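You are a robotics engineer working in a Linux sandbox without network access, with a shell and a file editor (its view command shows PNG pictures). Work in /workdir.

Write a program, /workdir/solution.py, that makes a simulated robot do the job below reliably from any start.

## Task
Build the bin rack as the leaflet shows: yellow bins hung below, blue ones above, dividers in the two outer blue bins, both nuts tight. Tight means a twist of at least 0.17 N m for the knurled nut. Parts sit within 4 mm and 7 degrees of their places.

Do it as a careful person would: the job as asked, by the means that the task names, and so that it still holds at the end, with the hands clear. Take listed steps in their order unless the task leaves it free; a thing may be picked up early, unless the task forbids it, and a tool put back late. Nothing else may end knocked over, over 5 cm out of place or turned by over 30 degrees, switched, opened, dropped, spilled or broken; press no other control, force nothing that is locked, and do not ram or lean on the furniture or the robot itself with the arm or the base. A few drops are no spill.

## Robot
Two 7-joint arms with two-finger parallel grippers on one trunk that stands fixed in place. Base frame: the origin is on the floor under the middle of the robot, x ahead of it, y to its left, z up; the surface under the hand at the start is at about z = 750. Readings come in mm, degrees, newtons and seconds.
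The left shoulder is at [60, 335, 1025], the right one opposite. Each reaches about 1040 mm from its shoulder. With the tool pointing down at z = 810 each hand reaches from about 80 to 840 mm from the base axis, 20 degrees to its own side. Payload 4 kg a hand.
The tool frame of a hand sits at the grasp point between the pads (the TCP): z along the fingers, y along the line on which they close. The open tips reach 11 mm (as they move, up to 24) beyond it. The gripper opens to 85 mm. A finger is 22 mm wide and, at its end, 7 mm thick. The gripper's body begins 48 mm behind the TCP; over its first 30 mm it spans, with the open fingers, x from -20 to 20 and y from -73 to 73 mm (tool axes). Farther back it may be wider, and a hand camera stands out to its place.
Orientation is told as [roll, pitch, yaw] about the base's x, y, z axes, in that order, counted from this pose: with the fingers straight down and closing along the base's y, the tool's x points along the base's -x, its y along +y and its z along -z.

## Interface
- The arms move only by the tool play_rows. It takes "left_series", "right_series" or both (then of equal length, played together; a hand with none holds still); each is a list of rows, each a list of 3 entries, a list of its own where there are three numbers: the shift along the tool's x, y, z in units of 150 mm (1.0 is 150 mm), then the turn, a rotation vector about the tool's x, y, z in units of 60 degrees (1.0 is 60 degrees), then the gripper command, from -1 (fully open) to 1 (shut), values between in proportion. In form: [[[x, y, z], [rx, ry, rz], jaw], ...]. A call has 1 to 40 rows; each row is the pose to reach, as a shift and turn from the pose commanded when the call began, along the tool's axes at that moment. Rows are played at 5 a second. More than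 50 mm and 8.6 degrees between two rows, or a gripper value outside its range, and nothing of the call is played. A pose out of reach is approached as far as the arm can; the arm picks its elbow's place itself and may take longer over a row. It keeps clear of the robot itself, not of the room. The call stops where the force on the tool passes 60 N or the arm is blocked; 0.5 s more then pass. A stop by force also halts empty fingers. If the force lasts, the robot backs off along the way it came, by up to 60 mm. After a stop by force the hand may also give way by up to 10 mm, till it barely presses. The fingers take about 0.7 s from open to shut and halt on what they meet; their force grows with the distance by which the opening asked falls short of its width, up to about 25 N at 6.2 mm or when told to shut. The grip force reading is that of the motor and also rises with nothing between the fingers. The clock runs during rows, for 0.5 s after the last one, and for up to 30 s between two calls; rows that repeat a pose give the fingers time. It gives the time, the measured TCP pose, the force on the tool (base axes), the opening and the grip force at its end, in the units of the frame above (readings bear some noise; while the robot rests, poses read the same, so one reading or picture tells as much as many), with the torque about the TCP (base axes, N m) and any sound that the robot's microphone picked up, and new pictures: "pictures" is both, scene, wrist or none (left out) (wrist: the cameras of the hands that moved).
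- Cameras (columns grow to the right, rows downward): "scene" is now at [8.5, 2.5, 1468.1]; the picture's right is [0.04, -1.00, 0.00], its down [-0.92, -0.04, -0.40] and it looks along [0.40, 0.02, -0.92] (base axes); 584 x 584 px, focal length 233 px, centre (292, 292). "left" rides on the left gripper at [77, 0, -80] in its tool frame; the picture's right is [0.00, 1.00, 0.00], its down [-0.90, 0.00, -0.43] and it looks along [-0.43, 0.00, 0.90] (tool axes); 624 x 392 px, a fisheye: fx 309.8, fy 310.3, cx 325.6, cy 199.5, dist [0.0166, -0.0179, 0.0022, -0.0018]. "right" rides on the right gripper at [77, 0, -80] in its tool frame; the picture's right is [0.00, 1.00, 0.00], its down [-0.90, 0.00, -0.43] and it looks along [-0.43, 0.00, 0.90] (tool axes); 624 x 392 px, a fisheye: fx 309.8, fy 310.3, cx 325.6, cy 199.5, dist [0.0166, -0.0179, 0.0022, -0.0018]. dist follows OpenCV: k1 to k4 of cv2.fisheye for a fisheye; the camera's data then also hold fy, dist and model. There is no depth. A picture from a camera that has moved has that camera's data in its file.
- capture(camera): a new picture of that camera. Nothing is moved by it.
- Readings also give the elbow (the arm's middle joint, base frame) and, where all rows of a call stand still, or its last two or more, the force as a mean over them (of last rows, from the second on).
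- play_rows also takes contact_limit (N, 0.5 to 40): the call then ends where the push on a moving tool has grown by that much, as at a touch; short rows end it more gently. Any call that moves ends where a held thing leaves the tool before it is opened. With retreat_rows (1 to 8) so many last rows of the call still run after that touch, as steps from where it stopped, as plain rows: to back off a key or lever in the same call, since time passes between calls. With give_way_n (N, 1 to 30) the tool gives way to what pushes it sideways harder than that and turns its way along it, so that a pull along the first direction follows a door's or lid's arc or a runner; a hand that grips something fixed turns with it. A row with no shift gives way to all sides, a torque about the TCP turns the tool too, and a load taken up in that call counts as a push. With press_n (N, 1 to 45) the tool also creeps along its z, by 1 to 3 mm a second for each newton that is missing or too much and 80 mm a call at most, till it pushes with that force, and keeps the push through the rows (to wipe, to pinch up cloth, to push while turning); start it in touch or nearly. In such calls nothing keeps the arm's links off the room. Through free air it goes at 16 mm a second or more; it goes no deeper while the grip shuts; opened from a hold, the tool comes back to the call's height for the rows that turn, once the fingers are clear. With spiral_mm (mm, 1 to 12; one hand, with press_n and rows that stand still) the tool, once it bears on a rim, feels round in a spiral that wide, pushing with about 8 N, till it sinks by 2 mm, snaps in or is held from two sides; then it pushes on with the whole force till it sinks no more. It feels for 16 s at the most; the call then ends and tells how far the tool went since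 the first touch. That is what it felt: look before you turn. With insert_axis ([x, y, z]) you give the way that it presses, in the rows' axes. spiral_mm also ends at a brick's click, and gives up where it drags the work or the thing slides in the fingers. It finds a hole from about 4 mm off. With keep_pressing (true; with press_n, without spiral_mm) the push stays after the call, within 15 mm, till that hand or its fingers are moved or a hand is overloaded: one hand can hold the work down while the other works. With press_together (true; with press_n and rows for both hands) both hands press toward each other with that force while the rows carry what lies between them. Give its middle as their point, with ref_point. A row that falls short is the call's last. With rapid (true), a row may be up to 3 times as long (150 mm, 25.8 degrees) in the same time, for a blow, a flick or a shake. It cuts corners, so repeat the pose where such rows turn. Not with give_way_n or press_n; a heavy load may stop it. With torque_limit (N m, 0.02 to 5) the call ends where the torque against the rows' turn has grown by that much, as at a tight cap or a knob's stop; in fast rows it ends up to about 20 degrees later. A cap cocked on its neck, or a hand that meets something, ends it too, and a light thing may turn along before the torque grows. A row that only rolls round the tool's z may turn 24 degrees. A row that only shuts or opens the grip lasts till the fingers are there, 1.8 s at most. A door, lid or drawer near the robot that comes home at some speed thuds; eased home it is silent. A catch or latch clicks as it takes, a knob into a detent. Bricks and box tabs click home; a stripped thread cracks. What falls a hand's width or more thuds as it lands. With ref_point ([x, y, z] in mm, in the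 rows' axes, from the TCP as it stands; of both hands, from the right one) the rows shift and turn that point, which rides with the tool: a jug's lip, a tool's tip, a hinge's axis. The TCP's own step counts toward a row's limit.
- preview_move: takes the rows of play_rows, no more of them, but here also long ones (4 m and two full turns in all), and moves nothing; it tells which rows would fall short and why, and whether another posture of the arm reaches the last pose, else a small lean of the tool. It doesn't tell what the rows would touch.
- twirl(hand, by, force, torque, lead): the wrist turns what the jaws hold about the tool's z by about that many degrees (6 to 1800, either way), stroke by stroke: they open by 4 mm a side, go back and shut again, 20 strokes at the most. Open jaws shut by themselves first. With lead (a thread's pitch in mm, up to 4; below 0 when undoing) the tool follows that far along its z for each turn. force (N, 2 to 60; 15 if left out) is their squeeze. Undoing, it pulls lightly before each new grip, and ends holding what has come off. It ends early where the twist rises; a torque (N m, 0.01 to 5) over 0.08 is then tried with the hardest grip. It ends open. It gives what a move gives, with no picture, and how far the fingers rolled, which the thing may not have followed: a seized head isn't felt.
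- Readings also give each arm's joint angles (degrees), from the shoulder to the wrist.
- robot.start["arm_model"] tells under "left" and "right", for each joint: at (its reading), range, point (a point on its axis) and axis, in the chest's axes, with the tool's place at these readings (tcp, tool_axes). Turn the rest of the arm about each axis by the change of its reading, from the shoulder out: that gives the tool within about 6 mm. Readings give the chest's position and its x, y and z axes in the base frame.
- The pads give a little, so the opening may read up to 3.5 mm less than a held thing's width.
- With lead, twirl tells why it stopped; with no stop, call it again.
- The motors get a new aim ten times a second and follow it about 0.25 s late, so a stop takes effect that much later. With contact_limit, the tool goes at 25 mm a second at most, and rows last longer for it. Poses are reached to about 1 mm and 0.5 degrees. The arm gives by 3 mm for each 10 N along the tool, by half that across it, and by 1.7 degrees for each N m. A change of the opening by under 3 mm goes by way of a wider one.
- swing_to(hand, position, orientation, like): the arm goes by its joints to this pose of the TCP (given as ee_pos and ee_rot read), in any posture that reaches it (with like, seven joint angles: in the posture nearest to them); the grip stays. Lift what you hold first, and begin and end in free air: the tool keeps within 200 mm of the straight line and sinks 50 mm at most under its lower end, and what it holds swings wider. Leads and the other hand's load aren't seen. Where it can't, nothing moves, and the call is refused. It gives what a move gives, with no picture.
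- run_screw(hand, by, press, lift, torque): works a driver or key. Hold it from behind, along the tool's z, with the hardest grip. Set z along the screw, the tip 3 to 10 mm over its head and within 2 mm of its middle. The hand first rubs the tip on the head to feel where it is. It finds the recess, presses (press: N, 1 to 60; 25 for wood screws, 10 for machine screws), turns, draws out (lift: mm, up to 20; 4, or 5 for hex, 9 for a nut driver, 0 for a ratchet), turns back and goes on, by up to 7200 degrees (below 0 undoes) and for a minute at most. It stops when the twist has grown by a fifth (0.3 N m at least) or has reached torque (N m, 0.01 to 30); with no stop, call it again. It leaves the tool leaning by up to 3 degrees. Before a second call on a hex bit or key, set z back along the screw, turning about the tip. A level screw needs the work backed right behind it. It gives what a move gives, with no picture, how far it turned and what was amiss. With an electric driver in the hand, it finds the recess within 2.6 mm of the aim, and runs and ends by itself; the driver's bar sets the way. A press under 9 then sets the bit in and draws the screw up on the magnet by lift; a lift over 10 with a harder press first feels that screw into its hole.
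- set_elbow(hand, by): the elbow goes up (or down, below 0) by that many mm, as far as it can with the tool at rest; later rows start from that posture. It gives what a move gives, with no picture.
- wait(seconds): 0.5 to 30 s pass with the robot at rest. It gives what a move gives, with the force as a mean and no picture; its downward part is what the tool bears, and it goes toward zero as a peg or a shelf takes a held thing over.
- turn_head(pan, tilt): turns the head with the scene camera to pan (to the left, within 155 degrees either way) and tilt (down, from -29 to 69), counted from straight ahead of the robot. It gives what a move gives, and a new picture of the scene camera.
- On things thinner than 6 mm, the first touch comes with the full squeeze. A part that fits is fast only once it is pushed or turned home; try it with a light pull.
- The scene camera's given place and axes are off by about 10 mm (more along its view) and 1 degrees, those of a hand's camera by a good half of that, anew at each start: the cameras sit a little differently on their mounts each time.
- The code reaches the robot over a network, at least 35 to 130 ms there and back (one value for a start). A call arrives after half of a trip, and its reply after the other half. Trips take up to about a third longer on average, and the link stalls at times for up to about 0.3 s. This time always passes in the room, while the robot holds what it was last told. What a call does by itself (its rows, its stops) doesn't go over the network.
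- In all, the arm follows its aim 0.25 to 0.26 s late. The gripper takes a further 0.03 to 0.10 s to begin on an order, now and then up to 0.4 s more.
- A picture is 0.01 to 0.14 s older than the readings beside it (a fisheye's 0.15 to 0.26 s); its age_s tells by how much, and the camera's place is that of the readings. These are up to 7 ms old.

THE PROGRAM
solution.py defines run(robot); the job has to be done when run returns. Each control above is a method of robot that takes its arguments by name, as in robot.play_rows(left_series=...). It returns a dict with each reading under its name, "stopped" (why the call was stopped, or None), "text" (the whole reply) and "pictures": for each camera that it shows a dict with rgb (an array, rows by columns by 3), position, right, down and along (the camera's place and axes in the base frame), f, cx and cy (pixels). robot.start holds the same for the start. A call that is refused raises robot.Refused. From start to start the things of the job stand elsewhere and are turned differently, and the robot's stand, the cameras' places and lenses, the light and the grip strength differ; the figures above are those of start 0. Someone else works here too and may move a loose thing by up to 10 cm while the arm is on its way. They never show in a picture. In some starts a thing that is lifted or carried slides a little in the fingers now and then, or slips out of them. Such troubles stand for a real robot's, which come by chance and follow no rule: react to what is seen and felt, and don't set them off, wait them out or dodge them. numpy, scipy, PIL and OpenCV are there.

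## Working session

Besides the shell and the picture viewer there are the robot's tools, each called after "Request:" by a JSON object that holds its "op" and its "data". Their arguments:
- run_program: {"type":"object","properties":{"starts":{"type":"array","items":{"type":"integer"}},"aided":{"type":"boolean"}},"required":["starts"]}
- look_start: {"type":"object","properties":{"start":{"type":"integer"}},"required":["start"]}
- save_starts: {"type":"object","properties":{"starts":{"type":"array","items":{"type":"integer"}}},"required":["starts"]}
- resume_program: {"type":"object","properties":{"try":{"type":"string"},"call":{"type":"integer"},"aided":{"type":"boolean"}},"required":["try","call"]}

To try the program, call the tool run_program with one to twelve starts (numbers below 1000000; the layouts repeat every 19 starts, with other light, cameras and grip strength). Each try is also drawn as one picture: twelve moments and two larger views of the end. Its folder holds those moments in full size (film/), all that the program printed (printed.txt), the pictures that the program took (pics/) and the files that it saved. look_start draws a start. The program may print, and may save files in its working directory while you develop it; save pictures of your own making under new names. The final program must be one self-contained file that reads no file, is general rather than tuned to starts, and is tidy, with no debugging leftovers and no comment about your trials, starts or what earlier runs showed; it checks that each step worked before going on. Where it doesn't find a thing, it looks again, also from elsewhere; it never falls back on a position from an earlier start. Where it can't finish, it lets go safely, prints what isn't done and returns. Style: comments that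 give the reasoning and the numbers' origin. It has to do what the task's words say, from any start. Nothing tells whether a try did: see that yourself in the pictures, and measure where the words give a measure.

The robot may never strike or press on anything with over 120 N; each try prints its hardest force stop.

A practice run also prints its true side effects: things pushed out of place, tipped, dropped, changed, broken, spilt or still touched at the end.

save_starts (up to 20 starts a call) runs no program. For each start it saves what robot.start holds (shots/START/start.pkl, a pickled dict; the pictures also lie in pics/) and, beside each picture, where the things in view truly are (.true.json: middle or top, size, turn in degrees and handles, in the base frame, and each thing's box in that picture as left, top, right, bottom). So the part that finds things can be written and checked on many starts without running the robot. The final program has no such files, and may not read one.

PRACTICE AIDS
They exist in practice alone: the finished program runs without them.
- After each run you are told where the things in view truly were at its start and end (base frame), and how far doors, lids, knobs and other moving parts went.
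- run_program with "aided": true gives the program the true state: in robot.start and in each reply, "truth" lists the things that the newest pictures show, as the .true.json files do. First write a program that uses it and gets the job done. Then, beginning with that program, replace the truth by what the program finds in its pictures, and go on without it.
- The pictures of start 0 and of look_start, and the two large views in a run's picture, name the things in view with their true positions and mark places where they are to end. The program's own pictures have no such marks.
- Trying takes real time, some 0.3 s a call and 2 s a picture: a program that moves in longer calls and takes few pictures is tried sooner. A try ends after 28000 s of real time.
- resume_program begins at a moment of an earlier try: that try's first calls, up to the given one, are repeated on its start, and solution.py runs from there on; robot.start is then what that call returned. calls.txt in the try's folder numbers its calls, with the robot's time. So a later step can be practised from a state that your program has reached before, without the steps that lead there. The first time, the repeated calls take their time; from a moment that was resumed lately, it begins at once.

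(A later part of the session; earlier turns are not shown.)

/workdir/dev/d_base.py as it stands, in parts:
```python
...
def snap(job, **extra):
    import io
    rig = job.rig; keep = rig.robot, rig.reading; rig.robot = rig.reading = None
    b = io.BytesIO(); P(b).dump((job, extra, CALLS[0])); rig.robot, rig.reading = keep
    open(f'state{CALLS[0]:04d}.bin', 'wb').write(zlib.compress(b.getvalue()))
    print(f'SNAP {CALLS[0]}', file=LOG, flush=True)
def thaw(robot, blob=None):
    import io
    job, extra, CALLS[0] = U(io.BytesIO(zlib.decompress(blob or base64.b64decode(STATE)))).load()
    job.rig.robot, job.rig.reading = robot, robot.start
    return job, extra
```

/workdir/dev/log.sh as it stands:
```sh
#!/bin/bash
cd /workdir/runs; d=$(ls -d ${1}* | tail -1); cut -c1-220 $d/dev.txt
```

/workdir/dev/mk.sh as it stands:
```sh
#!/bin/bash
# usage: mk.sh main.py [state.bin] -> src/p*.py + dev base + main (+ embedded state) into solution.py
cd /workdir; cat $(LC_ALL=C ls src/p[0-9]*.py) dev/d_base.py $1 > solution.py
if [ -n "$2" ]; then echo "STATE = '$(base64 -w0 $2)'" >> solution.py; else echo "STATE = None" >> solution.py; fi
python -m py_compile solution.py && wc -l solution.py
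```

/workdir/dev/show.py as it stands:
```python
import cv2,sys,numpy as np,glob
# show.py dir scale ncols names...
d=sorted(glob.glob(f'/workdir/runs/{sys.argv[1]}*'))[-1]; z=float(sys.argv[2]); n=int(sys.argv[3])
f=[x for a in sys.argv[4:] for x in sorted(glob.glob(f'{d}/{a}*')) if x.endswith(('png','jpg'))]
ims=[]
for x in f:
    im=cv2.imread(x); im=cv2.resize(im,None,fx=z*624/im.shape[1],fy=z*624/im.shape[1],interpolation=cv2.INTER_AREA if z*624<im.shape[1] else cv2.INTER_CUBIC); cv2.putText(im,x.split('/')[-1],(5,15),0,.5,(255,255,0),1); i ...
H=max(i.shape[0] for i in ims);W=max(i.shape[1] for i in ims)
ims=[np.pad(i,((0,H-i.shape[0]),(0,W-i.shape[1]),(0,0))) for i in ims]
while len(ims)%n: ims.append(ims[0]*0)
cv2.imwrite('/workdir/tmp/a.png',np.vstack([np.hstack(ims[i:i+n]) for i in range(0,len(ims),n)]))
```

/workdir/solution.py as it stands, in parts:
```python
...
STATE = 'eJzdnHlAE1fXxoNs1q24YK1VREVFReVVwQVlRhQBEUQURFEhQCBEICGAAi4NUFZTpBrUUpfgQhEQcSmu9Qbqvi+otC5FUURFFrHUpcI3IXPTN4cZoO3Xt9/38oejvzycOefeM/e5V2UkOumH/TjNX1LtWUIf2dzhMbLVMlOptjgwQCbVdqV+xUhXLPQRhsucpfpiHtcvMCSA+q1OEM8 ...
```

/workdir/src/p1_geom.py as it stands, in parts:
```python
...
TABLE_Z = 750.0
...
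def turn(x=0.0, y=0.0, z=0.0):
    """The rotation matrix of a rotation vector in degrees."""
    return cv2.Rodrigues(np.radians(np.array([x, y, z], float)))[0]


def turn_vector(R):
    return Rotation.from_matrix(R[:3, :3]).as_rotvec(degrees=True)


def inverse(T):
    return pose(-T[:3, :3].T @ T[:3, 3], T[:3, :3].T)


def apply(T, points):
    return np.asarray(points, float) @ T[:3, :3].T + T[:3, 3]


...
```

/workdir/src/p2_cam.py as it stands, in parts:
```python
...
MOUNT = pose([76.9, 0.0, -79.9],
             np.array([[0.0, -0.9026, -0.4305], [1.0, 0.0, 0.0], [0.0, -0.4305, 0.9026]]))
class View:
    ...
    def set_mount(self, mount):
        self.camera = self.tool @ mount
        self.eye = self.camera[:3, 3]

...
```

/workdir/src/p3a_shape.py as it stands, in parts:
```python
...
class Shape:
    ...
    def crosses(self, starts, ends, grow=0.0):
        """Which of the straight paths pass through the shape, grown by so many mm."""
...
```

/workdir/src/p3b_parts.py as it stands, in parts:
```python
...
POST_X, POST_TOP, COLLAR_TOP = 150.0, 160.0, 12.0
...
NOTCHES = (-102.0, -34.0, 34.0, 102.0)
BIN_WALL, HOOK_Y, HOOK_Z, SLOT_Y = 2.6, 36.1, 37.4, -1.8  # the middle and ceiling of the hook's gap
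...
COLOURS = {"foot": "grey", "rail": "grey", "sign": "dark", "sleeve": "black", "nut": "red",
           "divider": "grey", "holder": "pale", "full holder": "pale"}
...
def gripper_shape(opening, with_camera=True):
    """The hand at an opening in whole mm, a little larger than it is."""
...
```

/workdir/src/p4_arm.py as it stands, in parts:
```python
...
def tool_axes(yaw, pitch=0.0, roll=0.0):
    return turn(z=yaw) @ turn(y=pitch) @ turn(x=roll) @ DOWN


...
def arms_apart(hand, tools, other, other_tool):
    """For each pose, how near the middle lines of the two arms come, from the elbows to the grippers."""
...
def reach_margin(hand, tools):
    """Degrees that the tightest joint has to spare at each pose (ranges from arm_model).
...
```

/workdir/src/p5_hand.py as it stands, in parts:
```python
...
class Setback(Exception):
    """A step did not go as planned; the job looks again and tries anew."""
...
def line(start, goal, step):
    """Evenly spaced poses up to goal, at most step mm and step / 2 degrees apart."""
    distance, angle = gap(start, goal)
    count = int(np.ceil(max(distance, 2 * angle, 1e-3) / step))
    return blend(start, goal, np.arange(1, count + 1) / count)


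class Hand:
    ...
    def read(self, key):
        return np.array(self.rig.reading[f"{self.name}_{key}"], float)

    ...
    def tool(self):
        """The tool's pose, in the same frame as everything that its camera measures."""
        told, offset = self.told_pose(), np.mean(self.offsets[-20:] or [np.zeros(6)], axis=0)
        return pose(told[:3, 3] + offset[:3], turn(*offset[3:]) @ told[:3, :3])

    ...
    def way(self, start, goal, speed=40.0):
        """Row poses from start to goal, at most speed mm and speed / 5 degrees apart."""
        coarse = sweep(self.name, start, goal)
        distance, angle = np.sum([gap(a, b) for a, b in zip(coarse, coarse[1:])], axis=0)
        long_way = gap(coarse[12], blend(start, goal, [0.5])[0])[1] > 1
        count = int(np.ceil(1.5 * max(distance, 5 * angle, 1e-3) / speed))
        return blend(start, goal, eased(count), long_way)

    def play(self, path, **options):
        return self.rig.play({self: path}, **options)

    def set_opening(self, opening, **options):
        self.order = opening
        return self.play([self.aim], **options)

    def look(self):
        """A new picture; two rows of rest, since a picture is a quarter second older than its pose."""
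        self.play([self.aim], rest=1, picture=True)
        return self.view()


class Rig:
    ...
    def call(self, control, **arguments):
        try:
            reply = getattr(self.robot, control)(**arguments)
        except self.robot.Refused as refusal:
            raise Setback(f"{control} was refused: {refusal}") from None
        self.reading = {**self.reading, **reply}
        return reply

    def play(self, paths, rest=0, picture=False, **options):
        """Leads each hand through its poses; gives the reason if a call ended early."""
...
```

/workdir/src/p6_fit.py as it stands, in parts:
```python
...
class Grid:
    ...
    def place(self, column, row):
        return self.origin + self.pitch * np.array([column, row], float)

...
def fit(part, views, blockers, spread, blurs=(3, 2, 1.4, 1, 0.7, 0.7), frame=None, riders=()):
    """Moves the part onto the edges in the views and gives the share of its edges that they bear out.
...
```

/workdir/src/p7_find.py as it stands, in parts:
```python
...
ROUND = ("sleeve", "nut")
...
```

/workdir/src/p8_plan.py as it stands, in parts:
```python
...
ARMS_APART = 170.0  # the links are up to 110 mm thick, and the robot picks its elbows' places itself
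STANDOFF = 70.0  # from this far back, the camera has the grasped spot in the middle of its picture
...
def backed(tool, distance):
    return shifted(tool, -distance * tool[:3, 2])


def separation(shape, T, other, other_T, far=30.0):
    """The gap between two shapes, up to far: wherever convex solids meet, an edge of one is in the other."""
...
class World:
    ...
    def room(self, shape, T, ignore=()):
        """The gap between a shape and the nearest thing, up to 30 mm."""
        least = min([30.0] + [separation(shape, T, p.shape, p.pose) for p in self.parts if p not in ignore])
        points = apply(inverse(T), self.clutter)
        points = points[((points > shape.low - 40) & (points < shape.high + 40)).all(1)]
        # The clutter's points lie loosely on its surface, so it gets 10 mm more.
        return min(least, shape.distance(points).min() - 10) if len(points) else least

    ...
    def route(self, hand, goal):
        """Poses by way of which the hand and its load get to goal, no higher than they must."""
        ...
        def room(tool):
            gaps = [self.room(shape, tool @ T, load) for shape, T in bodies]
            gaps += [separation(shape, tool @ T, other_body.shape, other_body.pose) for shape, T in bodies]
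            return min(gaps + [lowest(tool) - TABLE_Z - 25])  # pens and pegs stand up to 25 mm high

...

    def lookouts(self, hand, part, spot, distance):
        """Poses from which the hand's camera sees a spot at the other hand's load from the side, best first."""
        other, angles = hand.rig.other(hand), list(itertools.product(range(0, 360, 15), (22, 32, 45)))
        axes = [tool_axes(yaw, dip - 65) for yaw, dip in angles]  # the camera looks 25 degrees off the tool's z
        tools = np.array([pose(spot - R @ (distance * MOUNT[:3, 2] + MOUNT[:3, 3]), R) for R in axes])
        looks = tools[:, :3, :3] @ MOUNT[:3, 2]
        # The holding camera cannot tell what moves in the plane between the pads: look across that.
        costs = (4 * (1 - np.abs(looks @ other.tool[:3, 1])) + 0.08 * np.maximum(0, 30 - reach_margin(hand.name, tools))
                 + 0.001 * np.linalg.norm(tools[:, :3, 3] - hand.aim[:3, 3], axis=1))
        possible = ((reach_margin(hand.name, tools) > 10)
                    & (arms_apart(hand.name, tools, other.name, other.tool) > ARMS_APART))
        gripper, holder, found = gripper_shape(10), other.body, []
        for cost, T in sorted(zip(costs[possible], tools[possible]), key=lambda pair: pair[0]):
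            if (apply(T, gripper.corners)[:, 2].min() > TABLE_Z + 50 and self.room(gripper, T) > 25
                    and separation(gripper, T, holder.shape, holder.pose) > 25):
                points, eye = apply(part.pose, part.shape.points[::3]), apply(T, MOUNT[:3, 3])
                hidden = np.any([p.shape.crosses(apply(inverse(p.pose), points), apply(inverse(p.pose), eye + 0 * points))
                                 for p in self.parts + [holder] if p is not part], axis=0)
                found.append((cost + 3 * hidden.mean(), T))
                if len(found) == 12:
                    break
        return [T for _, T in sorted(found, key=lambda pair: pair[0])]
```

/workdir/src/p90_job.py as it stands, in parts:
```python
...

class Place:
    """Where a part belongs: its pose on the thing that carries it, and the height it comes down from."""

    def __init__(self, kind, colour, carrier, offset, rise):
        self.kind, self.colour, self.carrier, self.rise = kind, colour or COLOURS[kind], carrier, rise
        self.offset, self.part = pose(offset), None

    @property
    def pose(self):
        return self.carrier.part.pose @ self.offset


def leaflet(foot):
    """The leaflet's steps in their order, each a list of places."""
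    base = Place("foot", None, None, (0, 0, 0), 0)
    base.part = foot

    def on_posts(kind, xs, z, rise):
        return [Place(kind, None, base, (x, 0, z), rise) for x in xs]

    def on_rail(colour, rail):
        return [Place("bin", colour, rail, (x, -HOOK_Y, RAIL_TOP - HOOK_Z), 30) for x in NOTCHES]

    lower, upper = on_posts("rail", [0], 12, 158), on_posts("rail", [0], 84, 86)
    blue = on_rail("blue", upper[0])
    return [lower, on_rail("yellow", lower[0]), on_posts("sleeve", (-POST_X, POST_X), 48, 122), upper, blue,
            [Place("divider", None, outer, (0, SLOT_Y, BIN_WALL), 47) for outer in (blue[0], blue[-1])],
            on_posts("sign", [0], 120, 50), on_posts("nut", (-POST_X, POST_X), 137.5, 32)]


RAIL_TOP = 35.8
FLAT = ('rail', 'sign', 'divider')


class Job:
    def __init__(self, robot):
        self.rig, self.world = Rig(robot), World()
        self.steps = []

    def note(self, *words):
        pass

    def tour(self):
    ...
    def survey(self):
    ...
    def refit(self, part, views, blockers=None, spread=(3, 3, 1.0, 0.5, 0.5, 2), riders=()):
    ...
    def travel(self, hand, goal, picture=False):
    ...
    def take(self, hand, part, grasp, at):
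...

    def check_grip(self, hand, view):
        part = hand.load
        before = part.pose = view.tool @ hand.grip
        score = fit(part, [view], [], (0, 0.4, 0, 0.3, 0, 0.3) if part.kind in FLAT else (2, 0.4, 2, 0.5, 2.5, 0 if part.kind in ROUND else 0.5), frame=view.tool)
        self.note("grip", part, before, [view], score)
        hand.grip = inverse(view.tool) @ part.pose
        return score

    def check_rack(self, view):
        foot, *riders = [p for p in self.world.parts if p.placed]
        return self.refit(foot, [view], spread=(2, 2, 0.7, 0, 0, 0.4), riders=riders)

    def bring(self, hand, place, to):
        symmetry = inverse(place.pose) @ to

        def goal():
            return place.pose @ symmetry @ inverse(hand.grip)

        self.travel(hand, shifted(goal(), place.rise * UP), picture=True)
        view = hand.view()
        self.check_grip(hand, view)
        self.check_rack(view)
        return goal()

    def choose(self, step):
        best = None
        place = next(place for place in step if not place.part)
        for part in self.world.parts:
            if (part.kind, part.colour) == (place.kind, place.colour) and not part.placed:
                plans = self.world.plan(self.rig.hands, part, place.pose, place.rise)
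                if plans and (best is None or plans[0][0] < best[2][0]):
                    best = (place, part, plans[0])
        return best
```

```bash
cd /workdir; cat > src/p85_seat.py <<'E'


# ----------------------------------------------------------------------------
# Feeling a held part down into its seat
# ----------------------------------------------------------------------------
LONG = ("rail", "sign")


def search_path(round_):
    """Sideways offsets about a mm apart: a spiral, or for a slot first to and fro across it."""
    turns = np.linspace(0, 3.5, 300)
    path = 1.3 * turns[:, None] * np.c_[np.cos(2 * np.pi * turns), np.sin(2 * np.pi * turns)]
    if not round_:
        across = np.interp(np.linspace(0, 4, 200), range(5), [0, 2, -3, 4, 0])
        path = np.vstack([np.c_[0 * across, across], path[70:] * [0.8, 1]])
    run = np.r_[0, np.cumsum(np.linalg.norm(np.diff(path, axis=0), axis=1))]
    return path[np.searchsorted(run, np.arange(1.0, run[-1], 1.0))]


class Seating:
    """The clearances are finer than the arm's steps, so the part goes down in short legs.

    After each the steady load is read (a call's own contact stop also trips on harmless clicks).
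    Heights count from the seat; the shift is x, y and yaw in the seat's frame.
    """

    def __init__(self, hand, seat, observe, note):
        self.hand, self.seat, self.observe, self.note = hand, seat, observe, note
        self.kind = hand.load.kind
        self.shift, self.idle = np.zeros(3), np.zeros(6)

    @property
    def height(self):
        return (self.hand.aim @ self.hand.grip)[2, 3] - self.seat[2, 3]

    def move(self, height, step, **options):
        x, y, yaw = self.shift
        goal = self.seat @ pose([x, y, height], turn(z=yaw)) @ inverse(self.hand.grip)
        stop = self.hand.play(line(self.hand.aim, goal, step), rest=3, **options)
        if stop and "as was asked" not in stop:
            raise Setback(stop)
        self.hand.check_hold()
        self.note("leg", height, self.shift, stop, np.round(self.load()[:3], 1), self.load()[3:], np.round(self.bearing(), 1))

    def weigh(self):
        """Notes the load in free air, which all later readings are counted from."""
        self.hand.rig.call("wait", seconds=1.5)
        self.idle = np.r_[self.hand.read("force"), self.hand.read("moment")]

    def load(self):
        """Force (N) and torque (N m) on the part, about its origin, in the seat's axes."""
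        force, moment = (np.r_[self.hand.read("force"), self.hand.read("moment")] - self.idle).reshape(2, 3)
        moment = moment + np.cross(self.hand.tool[:3, 3] - self.hand.load.pose[:3, 3], force) / 1000
        return np.r_[force @ self.seat[:3, :3], moment @ self.seat[:3, :3]]

    def bearing(self):
        """How hard each end is held up, as a share of the least push that counts.

        A long part turns between the pads at 0.17 N m, so one end never bears much over 1 N.
        """
        load = self.load()
        if self.kind in LONG:
            return (load[2] / 2 + np.array([1, -1]) * load[4] * 500 / POST_X) / 0.7
        return np.full(2, load[2] / 2.2)

    def give_way(self):
        """Follows a sideways push; hand and grip together yield about 0.3 mm a newton."""
        load = self.load()
        step = np.r_[0.3 * load[:2] * (np.abs(load[:2]) > 1.2), 0.0]
        if self.kind in LONG and abs(load[5]) > 0.06:
            step[2] = 2.5 * load[5]
        self.shift += np.clip(step, [-1, -1, -0.4], [1, 1, 0.4])
        return step.any()

    def search(self, end):
        """Slides the end that is held up about, still pressing, till it sinks."""
        centre, height = self.shift.copy(), self.height
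        for x, y in search_path(self.kind in ROUND):
            if self.kind in LONG:  # turn about the other end, which may be on its post already
                self.shift = centre + [x, y / 2, (2 * end - 1) * np.degrees(y / 2 / POST_X)]
            else:
                self.shift = centre + [x, y, 0]
            self.move(height, 0.6)
            if self.bearing()[end] < 0.7:
                return
            if np.linalg.norm(self.load()[:2]) > 7:  # held from the side: in, but wedged
                self.give_way()
                return
        raise Setback(f"the {self.hand.load} does not go in")

    def feel(self, bottom):
        """Down to a height, past whatever the part catches on."""
        for _ in range(60):
            if self.bearing().max() > 1:
                if self.give_way():
                    self.move(self.height, 0.6)
                if self.bearing().max() > 1:
                    self.search(int(np.argmax(self.bearing())))
                    self.observe()
            if self.height < bottom + 0.5:
                return
            self.give_way()
            self.move(max(self.height - 1.5, bottom), 0.8)
        raise Setback(f"the {self.hand.load} keeps catching")

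    def slide(self, bottom):
        """Down along the posts or slots, where only friction and wedging can hold it up."""
        for _ in range(30):
            if self.height < bottom + 0.5:
                return
            if self.load()[2] > 5 or (self.kind in LONG and abs(self.load()[4]) > 0.1):
                self.give_way()
                self.move(self.height + 2, 1)
                self.observe()
            self.give_way()
            self.move(max(self.height - 15, bottom), 4, contact_limit=10)
        raise Setback(f"the {self.hand.load} is wedged")

    def land(self):
        """The last few mm, till the seat bears the part."""
        while self.load()[2] < 2.5:
            if self.height < -5:
                raise Setback(f"nothing bears the {self.hand.load}")
            self.give_way()
            self.move(self.height - 1.2, 0.8)
E
python - <<'E'
p='/workdir/src/p5_hand.py'; s=open(p).read()
s=s.replace('''    def look(self):''','''    def check_hold(self):
        """The pads give, so a held part reads up to 3.5 mm thin; empty fingers shut to nothing."""
        if self.opening < max(self.grasp.width - 5, 1.2):
            part, self.load = self.load, None
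            raise Setback(f"the {part} slipped out of the fingers")

    def look(self):''')
open(p,'w').write(s)
p='/workdir/src/p8_plan.py'; s=open(p).read()
a=s.index('    def lookouts')
s=s[:a]+'''    def lookouts(self, hand, holds, distance):
        """Poses from which the hand's camera sees the other hand's load from the side, best first.

        holds: the poses that the other hand will take meanwhile; the first is the one to look at.
        """
        other, angles = hand.rig.other(hand), list(itertools.product(range(0, 360, 15), (22, 32, 45)))
        part, spot = other.load, holds[0][:3, 3]
        axes = [tool_axes(yaw, dip - 65) for yaw, dip in angles]  # the camera looks 25 degrees off the tool's z
        tools = np.array([pose(spot - R @ (distance * MOUNT[:3, 2] + MOUNT[:3, 3]), R) for R in axes])
        looks, margin = tools[:, :3, :3] @ MOUNT[:3, 2], reach_margin(hand.name, tools)
        # The holding camera cannot tell what moves in the plane between the pads: look across that.
        costs = (4 * (1 - np.abs(looks @ other.tool[:3, 1])) + 0.08 * np.maximum(0, 30 - margin)
                 + 0.001 * np.linalg.norm(tools[:, :3, 3] - hand.aim[:3, 3], axis=1))
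        possible = np.all([margin > 10] + [arms_apart(hand.name, tools, other.name, T) > ARMS_APART for T in holds], 0)
        gripper, holder, found = gripper_shape(10), other.body, []
        points = apply(holds[0] @ other.grip, part.shape.points[::3])
        for cost, T in sorted(zip(costs[possible], tools[possible]), key=lambda pair: pair[0]):
            if (apply(T, gripper.corners)[:, 2].min() > TABLE_Z + 50 and self.room(gripper, T, [part]) > 22
                    and all(separation(gripper, T, holder.shape, hold) > 22
                            and separation(gripper, T, part.shape, hold @ other.grip) > 22 for hold in holds)):
                eyes = apply(T, MOUNT[:3, 3]) + 0 * points
                hidden = np.any([p.shape.crosses(apply(inverse(p.pose), points), apply(inverse(p.pose), eyes))
                                 for p in self.parts + [holder] if p is not part], axis=0)
                found.append((cost + 3 * hidden.mean(), T))
                if len(found) == 12:
                    break
        return sorted(found, key=lambda pair: pair[0])
'''
open(p,'w').write(s)
p='/workdir/src/p90_job.py'; s=open(p).read()
a=s.index('class Place:'); b=s.index('class Job:')
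s=s[:a]+'''class Place:
    """Where a part belongs: its pose on the thing that carries it.

    entry: how far above its seat the part first meets that thing.
    """

    def __init__(self, kind, colour, carrier, offset, entry):
        self.kind, self.colour, self.carrier, self.entry = kind, colour or COLOURS[kind], carrier, entry
        self.offset, self.part = pose(offset), None
        # The part waits 10 mm over the entry; a bin also 6 mm out, for its wall to pass the rail's top.
        self.lead = np.array([0, -6.0 if kind == "bin" else 0.0, entry + 10])
        self.rise = entry + 10

    @property
    def pose(self):
        return self.carrier.part.pose @ self.offset


def leaflet(foot):
    """The leaflet's steps in their order, each a list of places."""
    base = Place("foot", None, None, (0, 0, 0), 0)
    base.part = foot

    def on_posts(kind, xs, z):
        return [Place(kind, None, base, (x, 0, z), POST_TOP - z) for x in xs]

    def on_rail(colour, rail):
        return [Place("bin", colour, rail, (x, -HOOK_Y, RAIL_TOP - HOOK_Z), 11) for x in NOTCHES]

    lower, upper = on_posts("rail", [0], 12), on_posts("rail", [0], 84)
    blue = on_rail("blue", upper[0])
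    return [lower, on_rail("yellow", lower[0]), on_posts("sleeve", (-POST_X, POST_X), 48), upper, blue,
            [Place("divider", None, outer, (0, SLOT_Y, BIN_WALL), 37) for outer in (blue[0], blue[-1])],
            on_posts("sign", [0], 120), on_posts("nut", (-POST_X, POST_X), 137.5)]


RAIL_TOP = 35.8
FLAT = ('rail', 'sign', 'divider')


'''+s[b:]
a=s.index('    def check_grip'); b=s.index('    def choose')
s=s[:a]+'''    def check_grip(self, hand, view):
        part = hand.load
        before = part.pose = view.tool @ hand.grip
        spread = (0, 0.4, 0, 0.3, 0, 0.3) if part.kind in FLAT else (2, 0.4, 2, 0.5, 2.5, 0 if part.kind in ROUND else 0.5)
        score = fit(part, [view], [], spread, frame=view.tool)
        self.note("grip", part, before, [view], score)
        if part.kind == "bin":
            hand.grip = inverse(view.tool) @ part.pose
        part.pose = hand.tool @ hand.grip
        return score

    def check_rack(self, view, blockers, spread):
        foot, *riders = [p for p in self.world.parts if p.placed]
        return self.refit(foot, [view], blockers, spread, riders)

    def post_watcher(self, hand, holds):
        watcher = self.rig.other(hand)
        options = [(cost + extra, T) for distance, extra in ([(270, 0), (330, 0.5)] if hand.load.kind in LONG else [(195, 0), (250, 0.7)])
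                   for cost, T in self.world.lookouts(watcher, holds, distance)]
        watcher.order = 10
        for cost, T in sorted(options, key=lambda pair: pair[0])[:8]:
            if self.world.route(watcher, T):
                self.travel(watcher, T)
                self.note("lookout", cost, T[:3, 3], T[:3, 2])
                return watcher
        self.note("NO LOOKOUT")
        return None

    def side_view(self, watcher):
        """A picture by the watching hand, moved to where it shows the rack as the working hand found it."""
        view, hand = watcher.look(), self.rig.other(watcher)
        rack = {p: p.pose for p in self.world.parts if p.placed}
        foot = next(iter(rack))
        self.check_rack(view, self.world.parts + [hand.body], (3, 3, 3, 0, 0, 0.4))
        view.set_mount(inverse(view.tool) @ rack[foot] @ inverse(foot.pose) @ view.camera)
        for part, T in rack.items():
            part.pose = T
        return view

    def observe(self, hand, watcher):
        if watcher:
            view, part = self.side_view(watcher), hand.load
            before = part.pose = hand.tool @ hand.grip
            score = fit(part, [view], self.world.parts + [hand.body], (3, 0, 3, 0, 4, 0),
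                        (6, 4, 3, 2, 1.4, 1, 0.7, 0.7, 0.7), frame=hand.tool)
            self.note("side", part, before, [view], score)
            hand.grip = inverse(hand.tool) @ part.pose

    def bring(self, hand, place, to):
        symmetry = inverse(place.pose) @ to
        hand.grip = hand.grip @ inverse(symmetry)
        hand.load.pose = hand.tool @ hand.grip

        def tool_at(offset):
            return place.pose @ pose(offset) @ inverse(hand.grip)

        self.travel(hand, tool_at(place.lead), picture=True)
        hand.check_hold()
        view = hand.view()
        self.check_grip(hand, view)
        self.check_rack(view, self.world.parts, (2, 2, 0.7, 0, 0, 0.4))
        if place.kind == "divider":
            self.refit(place.carrier.part, [view], spread=(1, 1, 0.7, 1, 1, 0.5))
        seated = tool_at((0, 0, 0))
        return self.post_watcher(hand, [hand.aim, tool_at(place.lead / 2), seated, backed(seated, STANDOFF)])

    def seat(self, hand, place, watcher):
        part = hand.load
        self.observe(hand, watcher)
        seating = Seating(hand, place.pose, lambda: self.observe(hand, watcher), self.note)
        seating.weigh()
        seating.move(place.entry + 2, 2)
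        seating.feel(max(place.entry - (21 if place.kind != "divider" else 10), 3.5))
        seating.slide(3.5)
        seating.land()
        hand.set_opening(hand.grasp.loose, rest=1)
        hand.load = None
        self.note("open", hand)
        hand.play(hand.way(hand.aim, backed(hand.aim, STANDOFF), 15), rest=2, picture=True)
        views = [hand.view()] + ([self.side_view(watcher)] if watcher else [])
        self.refit(part, views, self.world.parts + [hand.body], spread=(2, 2, 1.5, 2, 2, 1))
        self.note("OFF", np.r_[(inverse(place.pose) @ part.pose)[:3, 3], turn_vector(inverse(place.pose) @ part.pose)])
        part.placed, place.part = True, part
        if part.kind != "bin":
            part.pose = place.pose

'''+s[b:]
open(p,'w').write(s)
E
cat > dev/m2.py <<'E'
def run(robot):
    if STATE: job, x = thaw(robot)
    else: job, x = Job(robot), {}; job.survey()
    if x: job.seat(x['hand'], x['place'], x['watcher'])
    for step in job.steps[:-1]:
        while any(not p.part for p in step):
            snap(job)
            place, part, (cost, hand, grasp, at, to) = job.choose(step)
            job.note('PLAN', str(part), hand.name, cost, grasp.pose[:3, 3], grasp.pose[:3, 2], grasp.width)
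            job.take(hand, part, grasp, at)
            watcher = job.bring(hand, place, to)
            snap(job, hand=hand, watcher=watcher, place=place)
            job.seat(hand, place, watcher)
    snap(job)
E
dev/mk.sh dev/m2.py
```

```text
1806 solution.py
```

Request:
{"op": "run_program", "data": {"starts": [0]}}

```text
start 0: the program crashed; ended at 382 s after 164 calls; force stops 0; side effects: rack yellow3 is still touched; picture: runs/018_start0/film.png
truly, at the start (base frame, mm): rack foot middle [511.0, -21.0, 830.0], turned -98.0 degrees; bin rail middle [449.0, -329.0, 779.0], turned 2.0 degrees; small bin middle [376.0, 461.0, 770.0], turned 141.0 degrees; small bin middle [458.0, 290.0, 778.0], turned -90.0 degrees; small bin middle [458.0, 214.0, 778.0], turned -90.0 degrees; small bin middle [570.0, 290.0, 778.0], turned -90.0 degrees; spacer sleeve middle [329.0, -27.0, 768.0], turned 36.0 degrees; bin divider middle [553.0, 214.0, 782.0], turned -90.0 degrees; bin rail middle [451.0, -377.0, 779.0], turned 2.0 degrees; small bin middle [346.0, 290.0, 778.0], turned -90.0 degrees; small bin middle [346.0, 214.0, 778.0], turned -90.0 degrees; small bin middle [458.0, 366.0, 778.0], turned -90.0 degrees; small bin middle [570.0, 366.0, 778.0], turned -90.0 degrees; spacer sleeve middle [330.0, -192.0, 768.0], turned -146.0 degrees; bin divider middle [598.0, 214.0, 782.0], turned -90.0 degrees; header sign middle [452.0, -425.0, 784.0], turned 2.0 degrees
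truly, at the end (base frame, mm): rack foot middle [511.0, -21.0, 830.0], turned -98.0 degrees; bin rail middle [552.0, -25.0, 791.0], turned -98.0 degrees; small bin middle [376.0, 461.0, 770.0], turned 141.0 degrees; small bin middle [458.0, 290.0, 778.0], turned -90.0 degrees; small bin middle [530.0, 81.0, 788.0], turned -98.0 degrees; small bin middle [521.0, 15.0, 789.0], turned -97.0 degrees; spacer sleeve middle [329.0, -27.0, 768.0], turned 36.0 degrees; bin divider middle [553.0, 214.0, 782.0], turned -90.0 degrees; bin rail middle [451.0, -377.0, 779.0], turned 2.0 degrees; small bin middle [346.0, 290.0, 778.0], turned -90.0 degrees; small bin middle [346.0, 214.0, 778.0], turned -90.0 degrees; small bin middle [458.0, 366.0, 778.0], turned -90.0 degrees; small bin middle [570.0, 366.0, 778.0], turned -90.0 degrees; spacer sleeve middle [330.0, -192.0, 768.0], turned -146.0 degrees; bin divider middle [598.0, 214.0, 782.0], turned -90.0 degrees; header sign middle [452.0, -425.0, 784.0], turned 2.0 degrees
Traceback (most recent call last):
  File "solution.py", line 1804, in run
    job.seat(hand, place, watcher)
    ~~~~~~~~^^^^^^^^^^^^^^^^^^^^^^
  File "solution.py", line 1702, in seat
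    seating.feel(max(place.entry - (21 if place.kind != "divider" else 10), 3.5))
    ~~~~~~~~~~~~^^^^^^^^^^^^^^^^^^^^^^^^^^^^^^^^^^^^^^^^^^^^^^^^^^^^^^^^^^^^^^^^^
  File "solution.py", line 1201, in feel
    self.search(int(np.argmax(self.bearing())))
    ~~~~~~~~~~~^^^^^^^^^^^^^^^^^^^^^^^^^^^^^^^^
  File "solution.py", line 1192, in search
    raise Setback(f"the {self.hand.load} does not go in")
<run_path>.Setback: the yellow bin does not go in
```

```bash
cd /workdir; dev/log.sh | tail -n +18 | head -130
```

```text
SNAP 10
#10 t32 PLAN rail right 0.39 [0. 0. 39.5] [0. 0. -1.] 3.20
#13 t76 refit rail [447.9 -328.9 757. ] d [-0.54 0.14 -0.06 0.07 0.09 0.03] 0.77 seen 306 o001
#14 t79 refit rail [447.8 -328.8 757.1] d [-0.08 0.09 0.1 0.11 -0.03 0. ] 0.75 seen 479 o002
#15 t82 down None e [-0.3 0.4 -0.1 0. 0.1 0.1] F [-1. -0.9 0.5] M [0.01 0.01 0.03] w 20.4
#16 t83 shut 2.80 3.20 e [-0.2 0.1 -0.1 0. 0.1 0. ] F [0.6 0.2 0.9] M [0.01 0.21 -0.07] w 2.8
#17 t85 lifted None e [0.3 -0.2 -0. 0. 0.1 0.1] F [0.6 0.3 1. ] M [-0.04 -0.03 -0.02] w 2.8
#17 t85 grip rail [448.5 -329.2 801.9] d [-0. -0.16 0. -0.03 -0. -0.12] 0.52 seen 84 o003
#18 t94 grip rail [550.5 -26.1 920.8] d [0. 0.14 0. 0.01 0. -0.02] 0.55 seen 77 o004
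#18 t94 refit foot [550.8 -26.5 750.2] d [0.14 0.34 0.33 0. 0. -0.11] 0.88 seen 236 o005
#19 t99 lookout 1.01 [414.65 10.29 1053.06] [0.66 -0.18 -0.73]
SNAP 19
#20 t101 refit foot [552.3 -26.6 750.4] d [-0.05 1.52 0.2 0. 0. 0.12] 0.78 seen 445 o006
#20 t101 side rail [550.3 -26. 921.1] d [-0.15 0. 0.35 -0. -0.06 -0. ] 0.68 seen 382 o007
  #21 wait {'seconds': 1.5} | 
#22 t105 leg 150.00 [0. 0. 0.] None [1.3 0.9 0. ] [0. 0.07 -0.02] [0.3 -0.3]
#23 t107 leg 148.20 [0.39 0. 0. ] None [0.2 0. -0.8] [0.01 0.05 0.02] [-0.3 -0.8]
#24 t108 leg 146.60 [0.39 0. 0. ] None [-0.2 0.8 0.3] [-0.04 0.1 -0.02] [0.7 -0.3]
#25 t110 leg 145.20 [0.39 0. 0. ] None [0.7 -0.6 -0.9] [0. 0.05 0.08] [-0.4 -0.9]
#26 t112 leg 143.52 [0.39 0. 0.2 ] None [0.7 0.1 -1.2] [-0.03 0.05 0.02] [-0.6 -1.1]
#27 t113 leg 142.10 [0.39 0. 0.2 ] None [-0.3 0.1 -0.6] [-0.03 0.03 0.01] [-0.3 -0.6]
#28 t115 leg 140.57 [0.39 0. 0.2 ] None [0.6 0.3 -0.8] [-0.01 0.04 -0.07] [-0.4 -0.8]
#29 t116 leg 138.96 [0.39 0. 0.03] None [-0.5 0.8 -1. ] [-0.09 0. -0.06] [-0.7 -0.7]
#30 t118 leg 137.42 [0.39 0. -0.13] None [0.3 -0.1 0.3] [0.01 0.03 -0.05] [0.4 0.1]
#31 t120 leg 135.94 [0.39 0. -0.13] None [0.7 0.4 -0.2] [-0.06 0.07 -0.06] [0.2 -0.5]
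#32 t121 leg 134.45 [0.39 0. -0.13] None [0.4 -0.6 1.1] [0.01 0.08 0.08] [1.2 0.4]
#33 t123 leg 134.46 [0.39 0. 0.07] None [-0.6 -1.9 -0.5] [0.01 0.05 0.12] [-0.1 -0.6]
#34 t124 leg 132.96 [0.39 -0.57 0.38] None [0.9 -0.4 0.7] [-0.01 0.01 0.05] [0.5 0.5]
#35 t126 leg 131.54 [0.39 -0.57 0.38] None [-0.7 0.1 3.4] [-0.03 -0.09 0.03] [2. 2.9]
#36 t128 leg 131.54 [0.39 -0.06 0.57] None [-1.4 0.3 3.6] [-0.06 -0.03 -0.11] [2.4 2.7]
#37 t129 leg 131.54 [0.39 0.37 0.73] None [-0.3 0.5 4.1] [-0.03 -0. -0.14] [2.9 2.9]
#38 t130 leg 131.54 [0.39 -0.13 0.54] None [-0.5 -0.2 3.1] [-0.02 -0.01 -0.13] [2.2 2.3]
#39 t132 leg 131.54 [0.39 -0.64 0.35] None [-1.1 1.1 3.7] [-0.09 0. -0.02] [2.7 2.6]
#40 t133 leg 131.54 [0.39 -1.14 0.16] None [0.3 -1.1 -0.5] [0.06 0.07 0.02] [-0. -0.7]
#41 t134 refit foot [552.5 -26.7 750.3] d [-0.06 1.73 0.1 0. 0. 0.15] 0.80 seen 392 o008
#41 t134 side rail [549.7 -27.3 893.9] d [0.39 -0. 0.2 -0. -0.1 0. ] 0.71 seen 380 o009
#42 t136 leg 130.20 [0.39 -1.14 0.01] None [-0.3 0.1 -0.7] [-0.01 0.03 -0.01] [-0.4 -0.6]
#43 t138 leg 128.72 [0.39 -1.14 0.01] None [0. 0.5 -0.2] [-0.01 0.02 0.05] [-0. -0.2]
#44 t139 leg 127.14 [0.39 -1.14 0.01] None [-0. 0.3 -0.8] [-0.01 0.04 0.01] [-0.4 -0.8]
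#45 t141 leg 112.22 [0.39 -1.14 0.01] None [0.6 1.1 -0.3] [-0.01 0.11 0.03] [0.3 -0.7]
#46 t143 leg 114.00 [0.39 -1.14 0.01] None [-0.5 0.6 -0.4] [-0.03 0.03 0.04] [-0.1 -0.4]
#47 t144 refit foot [552.4 -26.7 750.4] d [-0.03 1.67 0.18 0. 0. 0.17] 0.81 seen 370 o010
#47 t144 side rail [549.9 -26.4 875.2] d [-0.06 0. -0.15 -0. -0.01 -0. ] 0.69 seen 372 o011
#48 t146 leg 98.64 [0.39 -1.14 0.01] None [0.2 1.3 -1.2] [-0.03 0.1 0.05] [-0.4 -1.3]
#49 t148 leg 100.68 [0.39 -0.74 0.01] None [-0.1 -0.3 -0.5] [0.01 0.01 0.04] [-0.3 -0.4]
#50 t149 refit foot [552.3 -26.7 750.4] d [0.02 1.57 0.17 0. 0. 0.13] 0.77 seen 377 o012
#50 t149 side rail [550.3 -26.3 862.7] d [-0.25 -0. 0.26 -0. -0.07 0. ] 0.68 seen 358 o013
#51 t151 leg 85.84 [0.39 -0.74 0.18] None [0.1 -0.7 -1.1] [0.04 0.03 0.05] [-0.7 -0.9]
#52 t153 leg 70.71 [0.39 -0.74 0.18] None [0.4 -0.6 -0.8] [-0.01 0.02 0.03] [-0.5 -0.7]
#53 t155 leg 55.75 [0.39 -0.74 0.18] None [0.7 0.5 -0.6] [-0.07 0.07 -0.06] [-0.1 -0.8]
#54 t157 leg 40.88 [0.39 -0.74 0.18] None [0.6 1.2 0.7] [-0.03 0.09 -0.06] [0.9 0.1]
#55 t159 leg 25.90 [0.39 -0.74 0.03] None [0. -0.1 -0.9] [-0.03 0.03 -0.04] [-0.5 -0.8]
#56 t161 leg 11.02 [0.39 -0.74 0.03] None [-0.5 0.5 1. ] [-0.05 0.03 -0.03] [0.8 0.6]
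#57 t163 leg 3.50 [0.39 -0.74 0.03] None [3.3 -0.7 8.3] [-0.01 0.11 0. ] [6.5 5.4]
#58 t164 open e [-1.1 -0. -2.7 -0. 0. -0. ] F [0.7 -0.4 -0.2] M [0.01 -0.01 -0. ] w 7.8
#60 t167 refit foot [552. -26.9 749.2] d [0.23 1.31 -1.02 0. 0. 0.25] 0.75 seen 247 o014
#60 t167 refit rail [551.1 -25.6 770.9] d [0.12 0.89 1.47 0.76 0.15 -0.1 ] 0.75 seen 611 o015
#60 t167 OFF [-0.92 0.19 8.67 0.74 0.13 -0.06]
SNAP 60
#60 t167 PLAN yellow bin left 1.50 [25.6 -22. 45.48] [0. 0. -1.] 2.60
#63 t184 refit yellow bin [458.9 214. 756.8] d [-0.15 0.09 0.5 -0.07 0.07 0.07] 0.76 seen 197 o016
#64 t187 refit yellow bin [458.8 214.1 756.9] d [-0.03 -0.07 0.12 -0. -0.24 -0.08] 0.73 seen 369 o017
#65 t190 down None e [0.1 -0.2 -0.4 -0. -0.1 0.2] F [-0.3 0.2 0. ] M [0.04 0.02 -0.02] w 13.1
#66 t191 shut 3.30 2.60 e [-0.1 -0.1 -0.4 -0. -0.1 0.2] F [0.6 -1. 0.1] M [0.01 0.05 -0.04] w 3.3
#67 t193 lifted None e [-0.7 -0. -0. -0. -0.1 0.1] F [0.2 0.2 -0.2] M [-0. 0.01 -0.01] w 3.3
#67 t193 grip yellow bin [459.4 213.9 801.8] d [0.03 -0.05 0.03 -0.35 -0.09 0.02] 0.78 seen 93 o018
#68 t196 grip yellow bin [523.2 80.9 780.9] d [0.06 0.05 -0.19 -0.11 -0.06 -0.15] 0.82 seen 97 o019
#68 t196 refit foot [552.8 -26.7 749.6] d [-0.08 2.04 -0.65 0. 0. -0.01] 0.36 seen 423 o020
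#70 t207 lookout 2.72 [465.98 -59.71 913.03] [0.18 0.66 -0.73]
SNAP 70
#71 t208 refit foot [550.9 -24.8 757.1] d [-1.59 -2.17 7.57 0. 0. 0.09] 0.74 seen 329 o021
#71 t208 side yellow bin [524.2 80.6 773.2] d [-0.02 1.12 -7.3 0.39 0. -0. ] 0.58 seen 196 o022
  #72 wait {'seconds': 1.5} | 
#73 t212 leg 13 [0. 0. 0.] None [-0.6 0.3 0.1] [-0.02 -0.04 -0.01] [0. 0.]
#74 t214 leg 11.63 [0. 0. 0.] None [-1.5 -0. -0.2] [-0.04 -0.07 -0.03] [-0.1 -0.1]
#75 t216 leg 10.17 [-0.45 0. 0. ] None [-1.2 0.7 -0.1] [-0.08 -0.07 0. ] [-0. -0.]
#76 t217 leg 8.64 [-0.82 0. 0. ] None [-0.2 -1. 0.5] [0.01 -0.06 0.01] [0.2 0.2]
#77 t219 leg 7.14 [-0.82 0. 0. ] None [-1. -1.4 -0.1] [0.07 -0.04 -0.05] [-0. -0.]
#78 t220 leg 5.77 [-0.82 -0.43 0. ] None [-0.7 -0.2 0.3] [-0.01 -0.06 0.02] [0.1 0.1]
#79 t222 leg 4.17 [-0.82 -0.43 0. ] None [-0. -0.4 -0.8] [0.02 0.04 0.01] [-0.4 -0.4]
#80 t223 leg 3.50 [-0.82 -0.43 0. ] None [-1.8 0.3 0.2] [-0.06 -0.16 -0.05] [0.1 0.1]
#81 t225 leg 2.24 [-1.34 -0.43 0. ] None [-1.7 -0.7 0.7] [0.02 -0.13 -0.05] [0.3 0.3]
#82 t226 leg 0.97 [-1.86 -0.43 0. ] None [-0.7 0.1 0. ] [-0.01 -0.08 -0. ] [0. 0.]
#83 t228 leg -0.27 [-1.86 -0.43 0. ] None [-1.1 1.3 1. ] [-0.01 -0.06 0.01] [0.5 0.5]
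#84 t230 leg -1.32 [-1.86 -0.05 0. ] None [0.1 0. 3.2] [0.1 -0.08 0.04] [1.5 1.5]
#85 t231 open e [0.1 0.5 -0.2 0.1 0.1 -0. ] F [0.3 0.2 -0. ] M [-0.02 0.01 0.01] w 8.1
#87 t234 refit foot [550.7 -26.1 756.7] d [-0.24 -2.19 7.17 0. 0. 0.2 ] 0.62 seen 385 o023
#87 t234 refit yellow bin [531.5 80.4 760.2] d [1.17 0.89 1.4 0.68 -0.42 -0.34] 0.62 seen 443 o024
#87 t234 OFF [-1.26 0.57 0.2 0.52 -0.52 -0.34]
SNAP 87
#87 t234 PLAN yellow bin left 1.09 [0. 35.9 47.63] [0. 0. -1.] 9.60
#90 t251 refit yellow bin [570.5 290.2 757.1] d [0.04 -0.74 0.07 -0.36 -0.56 -0.05] 0.73 seen 212 o025
#91 t254 refit yellow bin [570.5 290.2 756.9] d [0. -0. -0.22 -0.29 -0.14 -0.02] 0.70 seen 382 o026
#92 t257 down None e [0.4 0.7 -0.2 0.1 -0. 0.2] F [0.4 -0.9 0. ] M [-0.01 -0.01 -0.03] w 27.9
#93 t258 shut 9.70 9.60 e [0.4 0.5 -0.4 0.1 -0. 0.2] F [-0.5 0.6 -0. ] M [-0.02 -0. -0.01] w 9.7
#94 t260 lifted None e [0.1 -0.6 0.5 0.1 -0. 0.1] F [0.2 -0. -0.2] M [0. -0.02 0.03] w 9.7
#94 t260 grip yellow bin [570.8 290.6 800.6] d [0.08 -0.4 -0.18 -0.38 -0.23 0.21] 0.70 seen 141 o027
#95 t267 grip yellow bin [516.7 11.7 781.9] d [0.27 0.63 0.21 0.43 -0.06 -0.24] 0.74 seen 141 o028
#95 t267 refit foot [551.4 -26.4 749.5] d [-0.08 -1.45 -0.1 0. 0. 0.16] 0.60 seen 220 o029
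#96 t272 lookout 1.83 [433.87 38.4 915.77] [0.66 -0.18 -0.73]
SNAP 96
#97 t273 refit foot [549.8 -26.5 750.8] d [0.32 -1.59 1.28 0. 0. 0.05] 0.34 seen 982 o030
#97 t273 side yellow bin [516.7 11.5 781.9] d [0.35 0. 0.17 0. -0.02 0. ] 0.62 seen 250 o031
  #98 wait {'seconds': 1.5} | 
#99 t278 leg 13 [0. 0. 0.] None [-1. -0.8 -0.7] [-0.06 -0.04 0.05] [-0.3 -0.3]
#100 t280 leg 11.33 [0. 0. 0.] None [-1.1 -0.1 0.9] [-0.03 -0.07 0.02] [0.4 0.4]
#101 t281 leg 9.74 [0. 0. 0.] None [-1.3 0. -0.7] [-0.08 -0.09 0.05] [-0.3 -0.3]
#102 t283 leg 8.07 [-0.39 0. 0. ] None [-0.8 -0.3 1.3] [0.02 -0.01 -0. ] [0.6 0.6]
#103 t284 leg 6.68 [-0.39 0. 0. ] None [0. -0.1 3.1] [0.01 0.05 -0.02] [1.4 1.4]
#104 t286 leg 6.68 [-0.39 1.01 0. ] None [-2.6 -0.2 3.5] [0.06 -0.07 0.04] [1.6 1.6]
#105 t288 leg 6.68 [-0.39 1.87 0. ] None [-0.7 -1.7 4.2] [0.13 -0.05 -0.03] [1.9 1.9]
#106 t289 leg 6.68 [-0.39 0.87 0. ] None [-1.3 -0.1 3.2] [0.05 -0.06 -0. ] [1.5 1.5]
#107 t291 leg 6.68 [-0.39 -0.14 0. ] None [-1.2 0. 2.6] [0.06 -0.05 0.01] [1.2 1.2]
#108 t292 leg 6.68 [-0.39 -1.14 0. ] None [-1.6 0.5 3.7] [0.05 -0.04 0.04] [1.7 1.7]
#109 t294 leg 6.68 [-0.39 -2.15 0. ] None [-0.5 1.4 2.7] [-0. -0.02 -0.03] [1.2 1.2]
#110 t296 leg 6.68 [-0.39 -2.79 0. ] None [-0.7 1.3 3.2] [0.05 -0.01 -0.04] [1.5 1.5]
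#111 t297 leg 6.68 [-0.39 -1.8 0. ] None [-0.8 0.6 3.3] [0.03 -0.01 -0.01] [1.5 1.5]
#112 t299 leg 6.68 [-0.39 -0.82 0. ] None [-1.4 -0.3 3.1] [0.06 -0.06 0.03] [1.4 1.4]
#113 t300 leg 6.68 [-0.39 0.17 0. ] None [-2.3 -1.8 4.1] [0.17 -0.12 0.04] [1.9 1.9]
#114 t302 leg 6.68 [-0.39 1.15 0. ] None [-1.1 -1.1 3.3] [0.06 -0.02 0.01] [1.5 1.5]
#115 t304 leg 6.68 [-0.39 2.28 0. ] None [-1.2 -2.4 4.4] [0.13 -0.08 -0.04] [2. 2.]
#116 t305 leg 6.68 [-0.39 3.26 0. ] None [-1.7 -3.6 5.7] [0.21 -0.05 -0.04] [2.6 2.6]
#117 t307 leg 6.68 [-0.39 3.78 0. ] None [-2. -3.6 3.9] [0.16 -0.1 -0.07] [1.8 1.8]
#118 t308 leg 6.68 [-0.39 2.73 0. ] None [-0.6 -3. 4.8] [0.14 -0.03 -0.07] [2.2 2.2]
#119 t310 leg 6.68 [-0.39 1.77 0. ] None [0.4 -2.3 3.5] [0.12 0.02 -0.13] [1.6 1.6]
#120 t311 leg 6.68 [-0.39 0.72 0. ] None [-0.3 1.2 2.4] [0. 0.03 -0.04] [1.1 1.1]
#121 t313 leg 6.68 [-0.03 -0.97 0. ] None [-1.1 1. 3.6] [0.1 -0.05 -0.03] [1.6 1.6]
#122 t315 leg 6.68 [0.15 -0.88 0. ] None [-0.8 1.4 3.6] [0.05 -0.02 -0.08] [1.6 1.6]
#123 t316 leg 6.68 [0.64 -0.04 0. ] None [-1.2 -0.4 4.9] [0.15 -0.08 -0.01] [2.2 2.2]
#124 t318 leg 6.68 [0.49 0.94 0. ] None [-2.3 -1. 4.5] [0.14 -0.13 0.02] [2. 2.]
```

```bash
cd /workdir; python dev/show.py 018 1.3 2 o012 o015 o022 o024 o029 o031
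```

```text
(no output)
```

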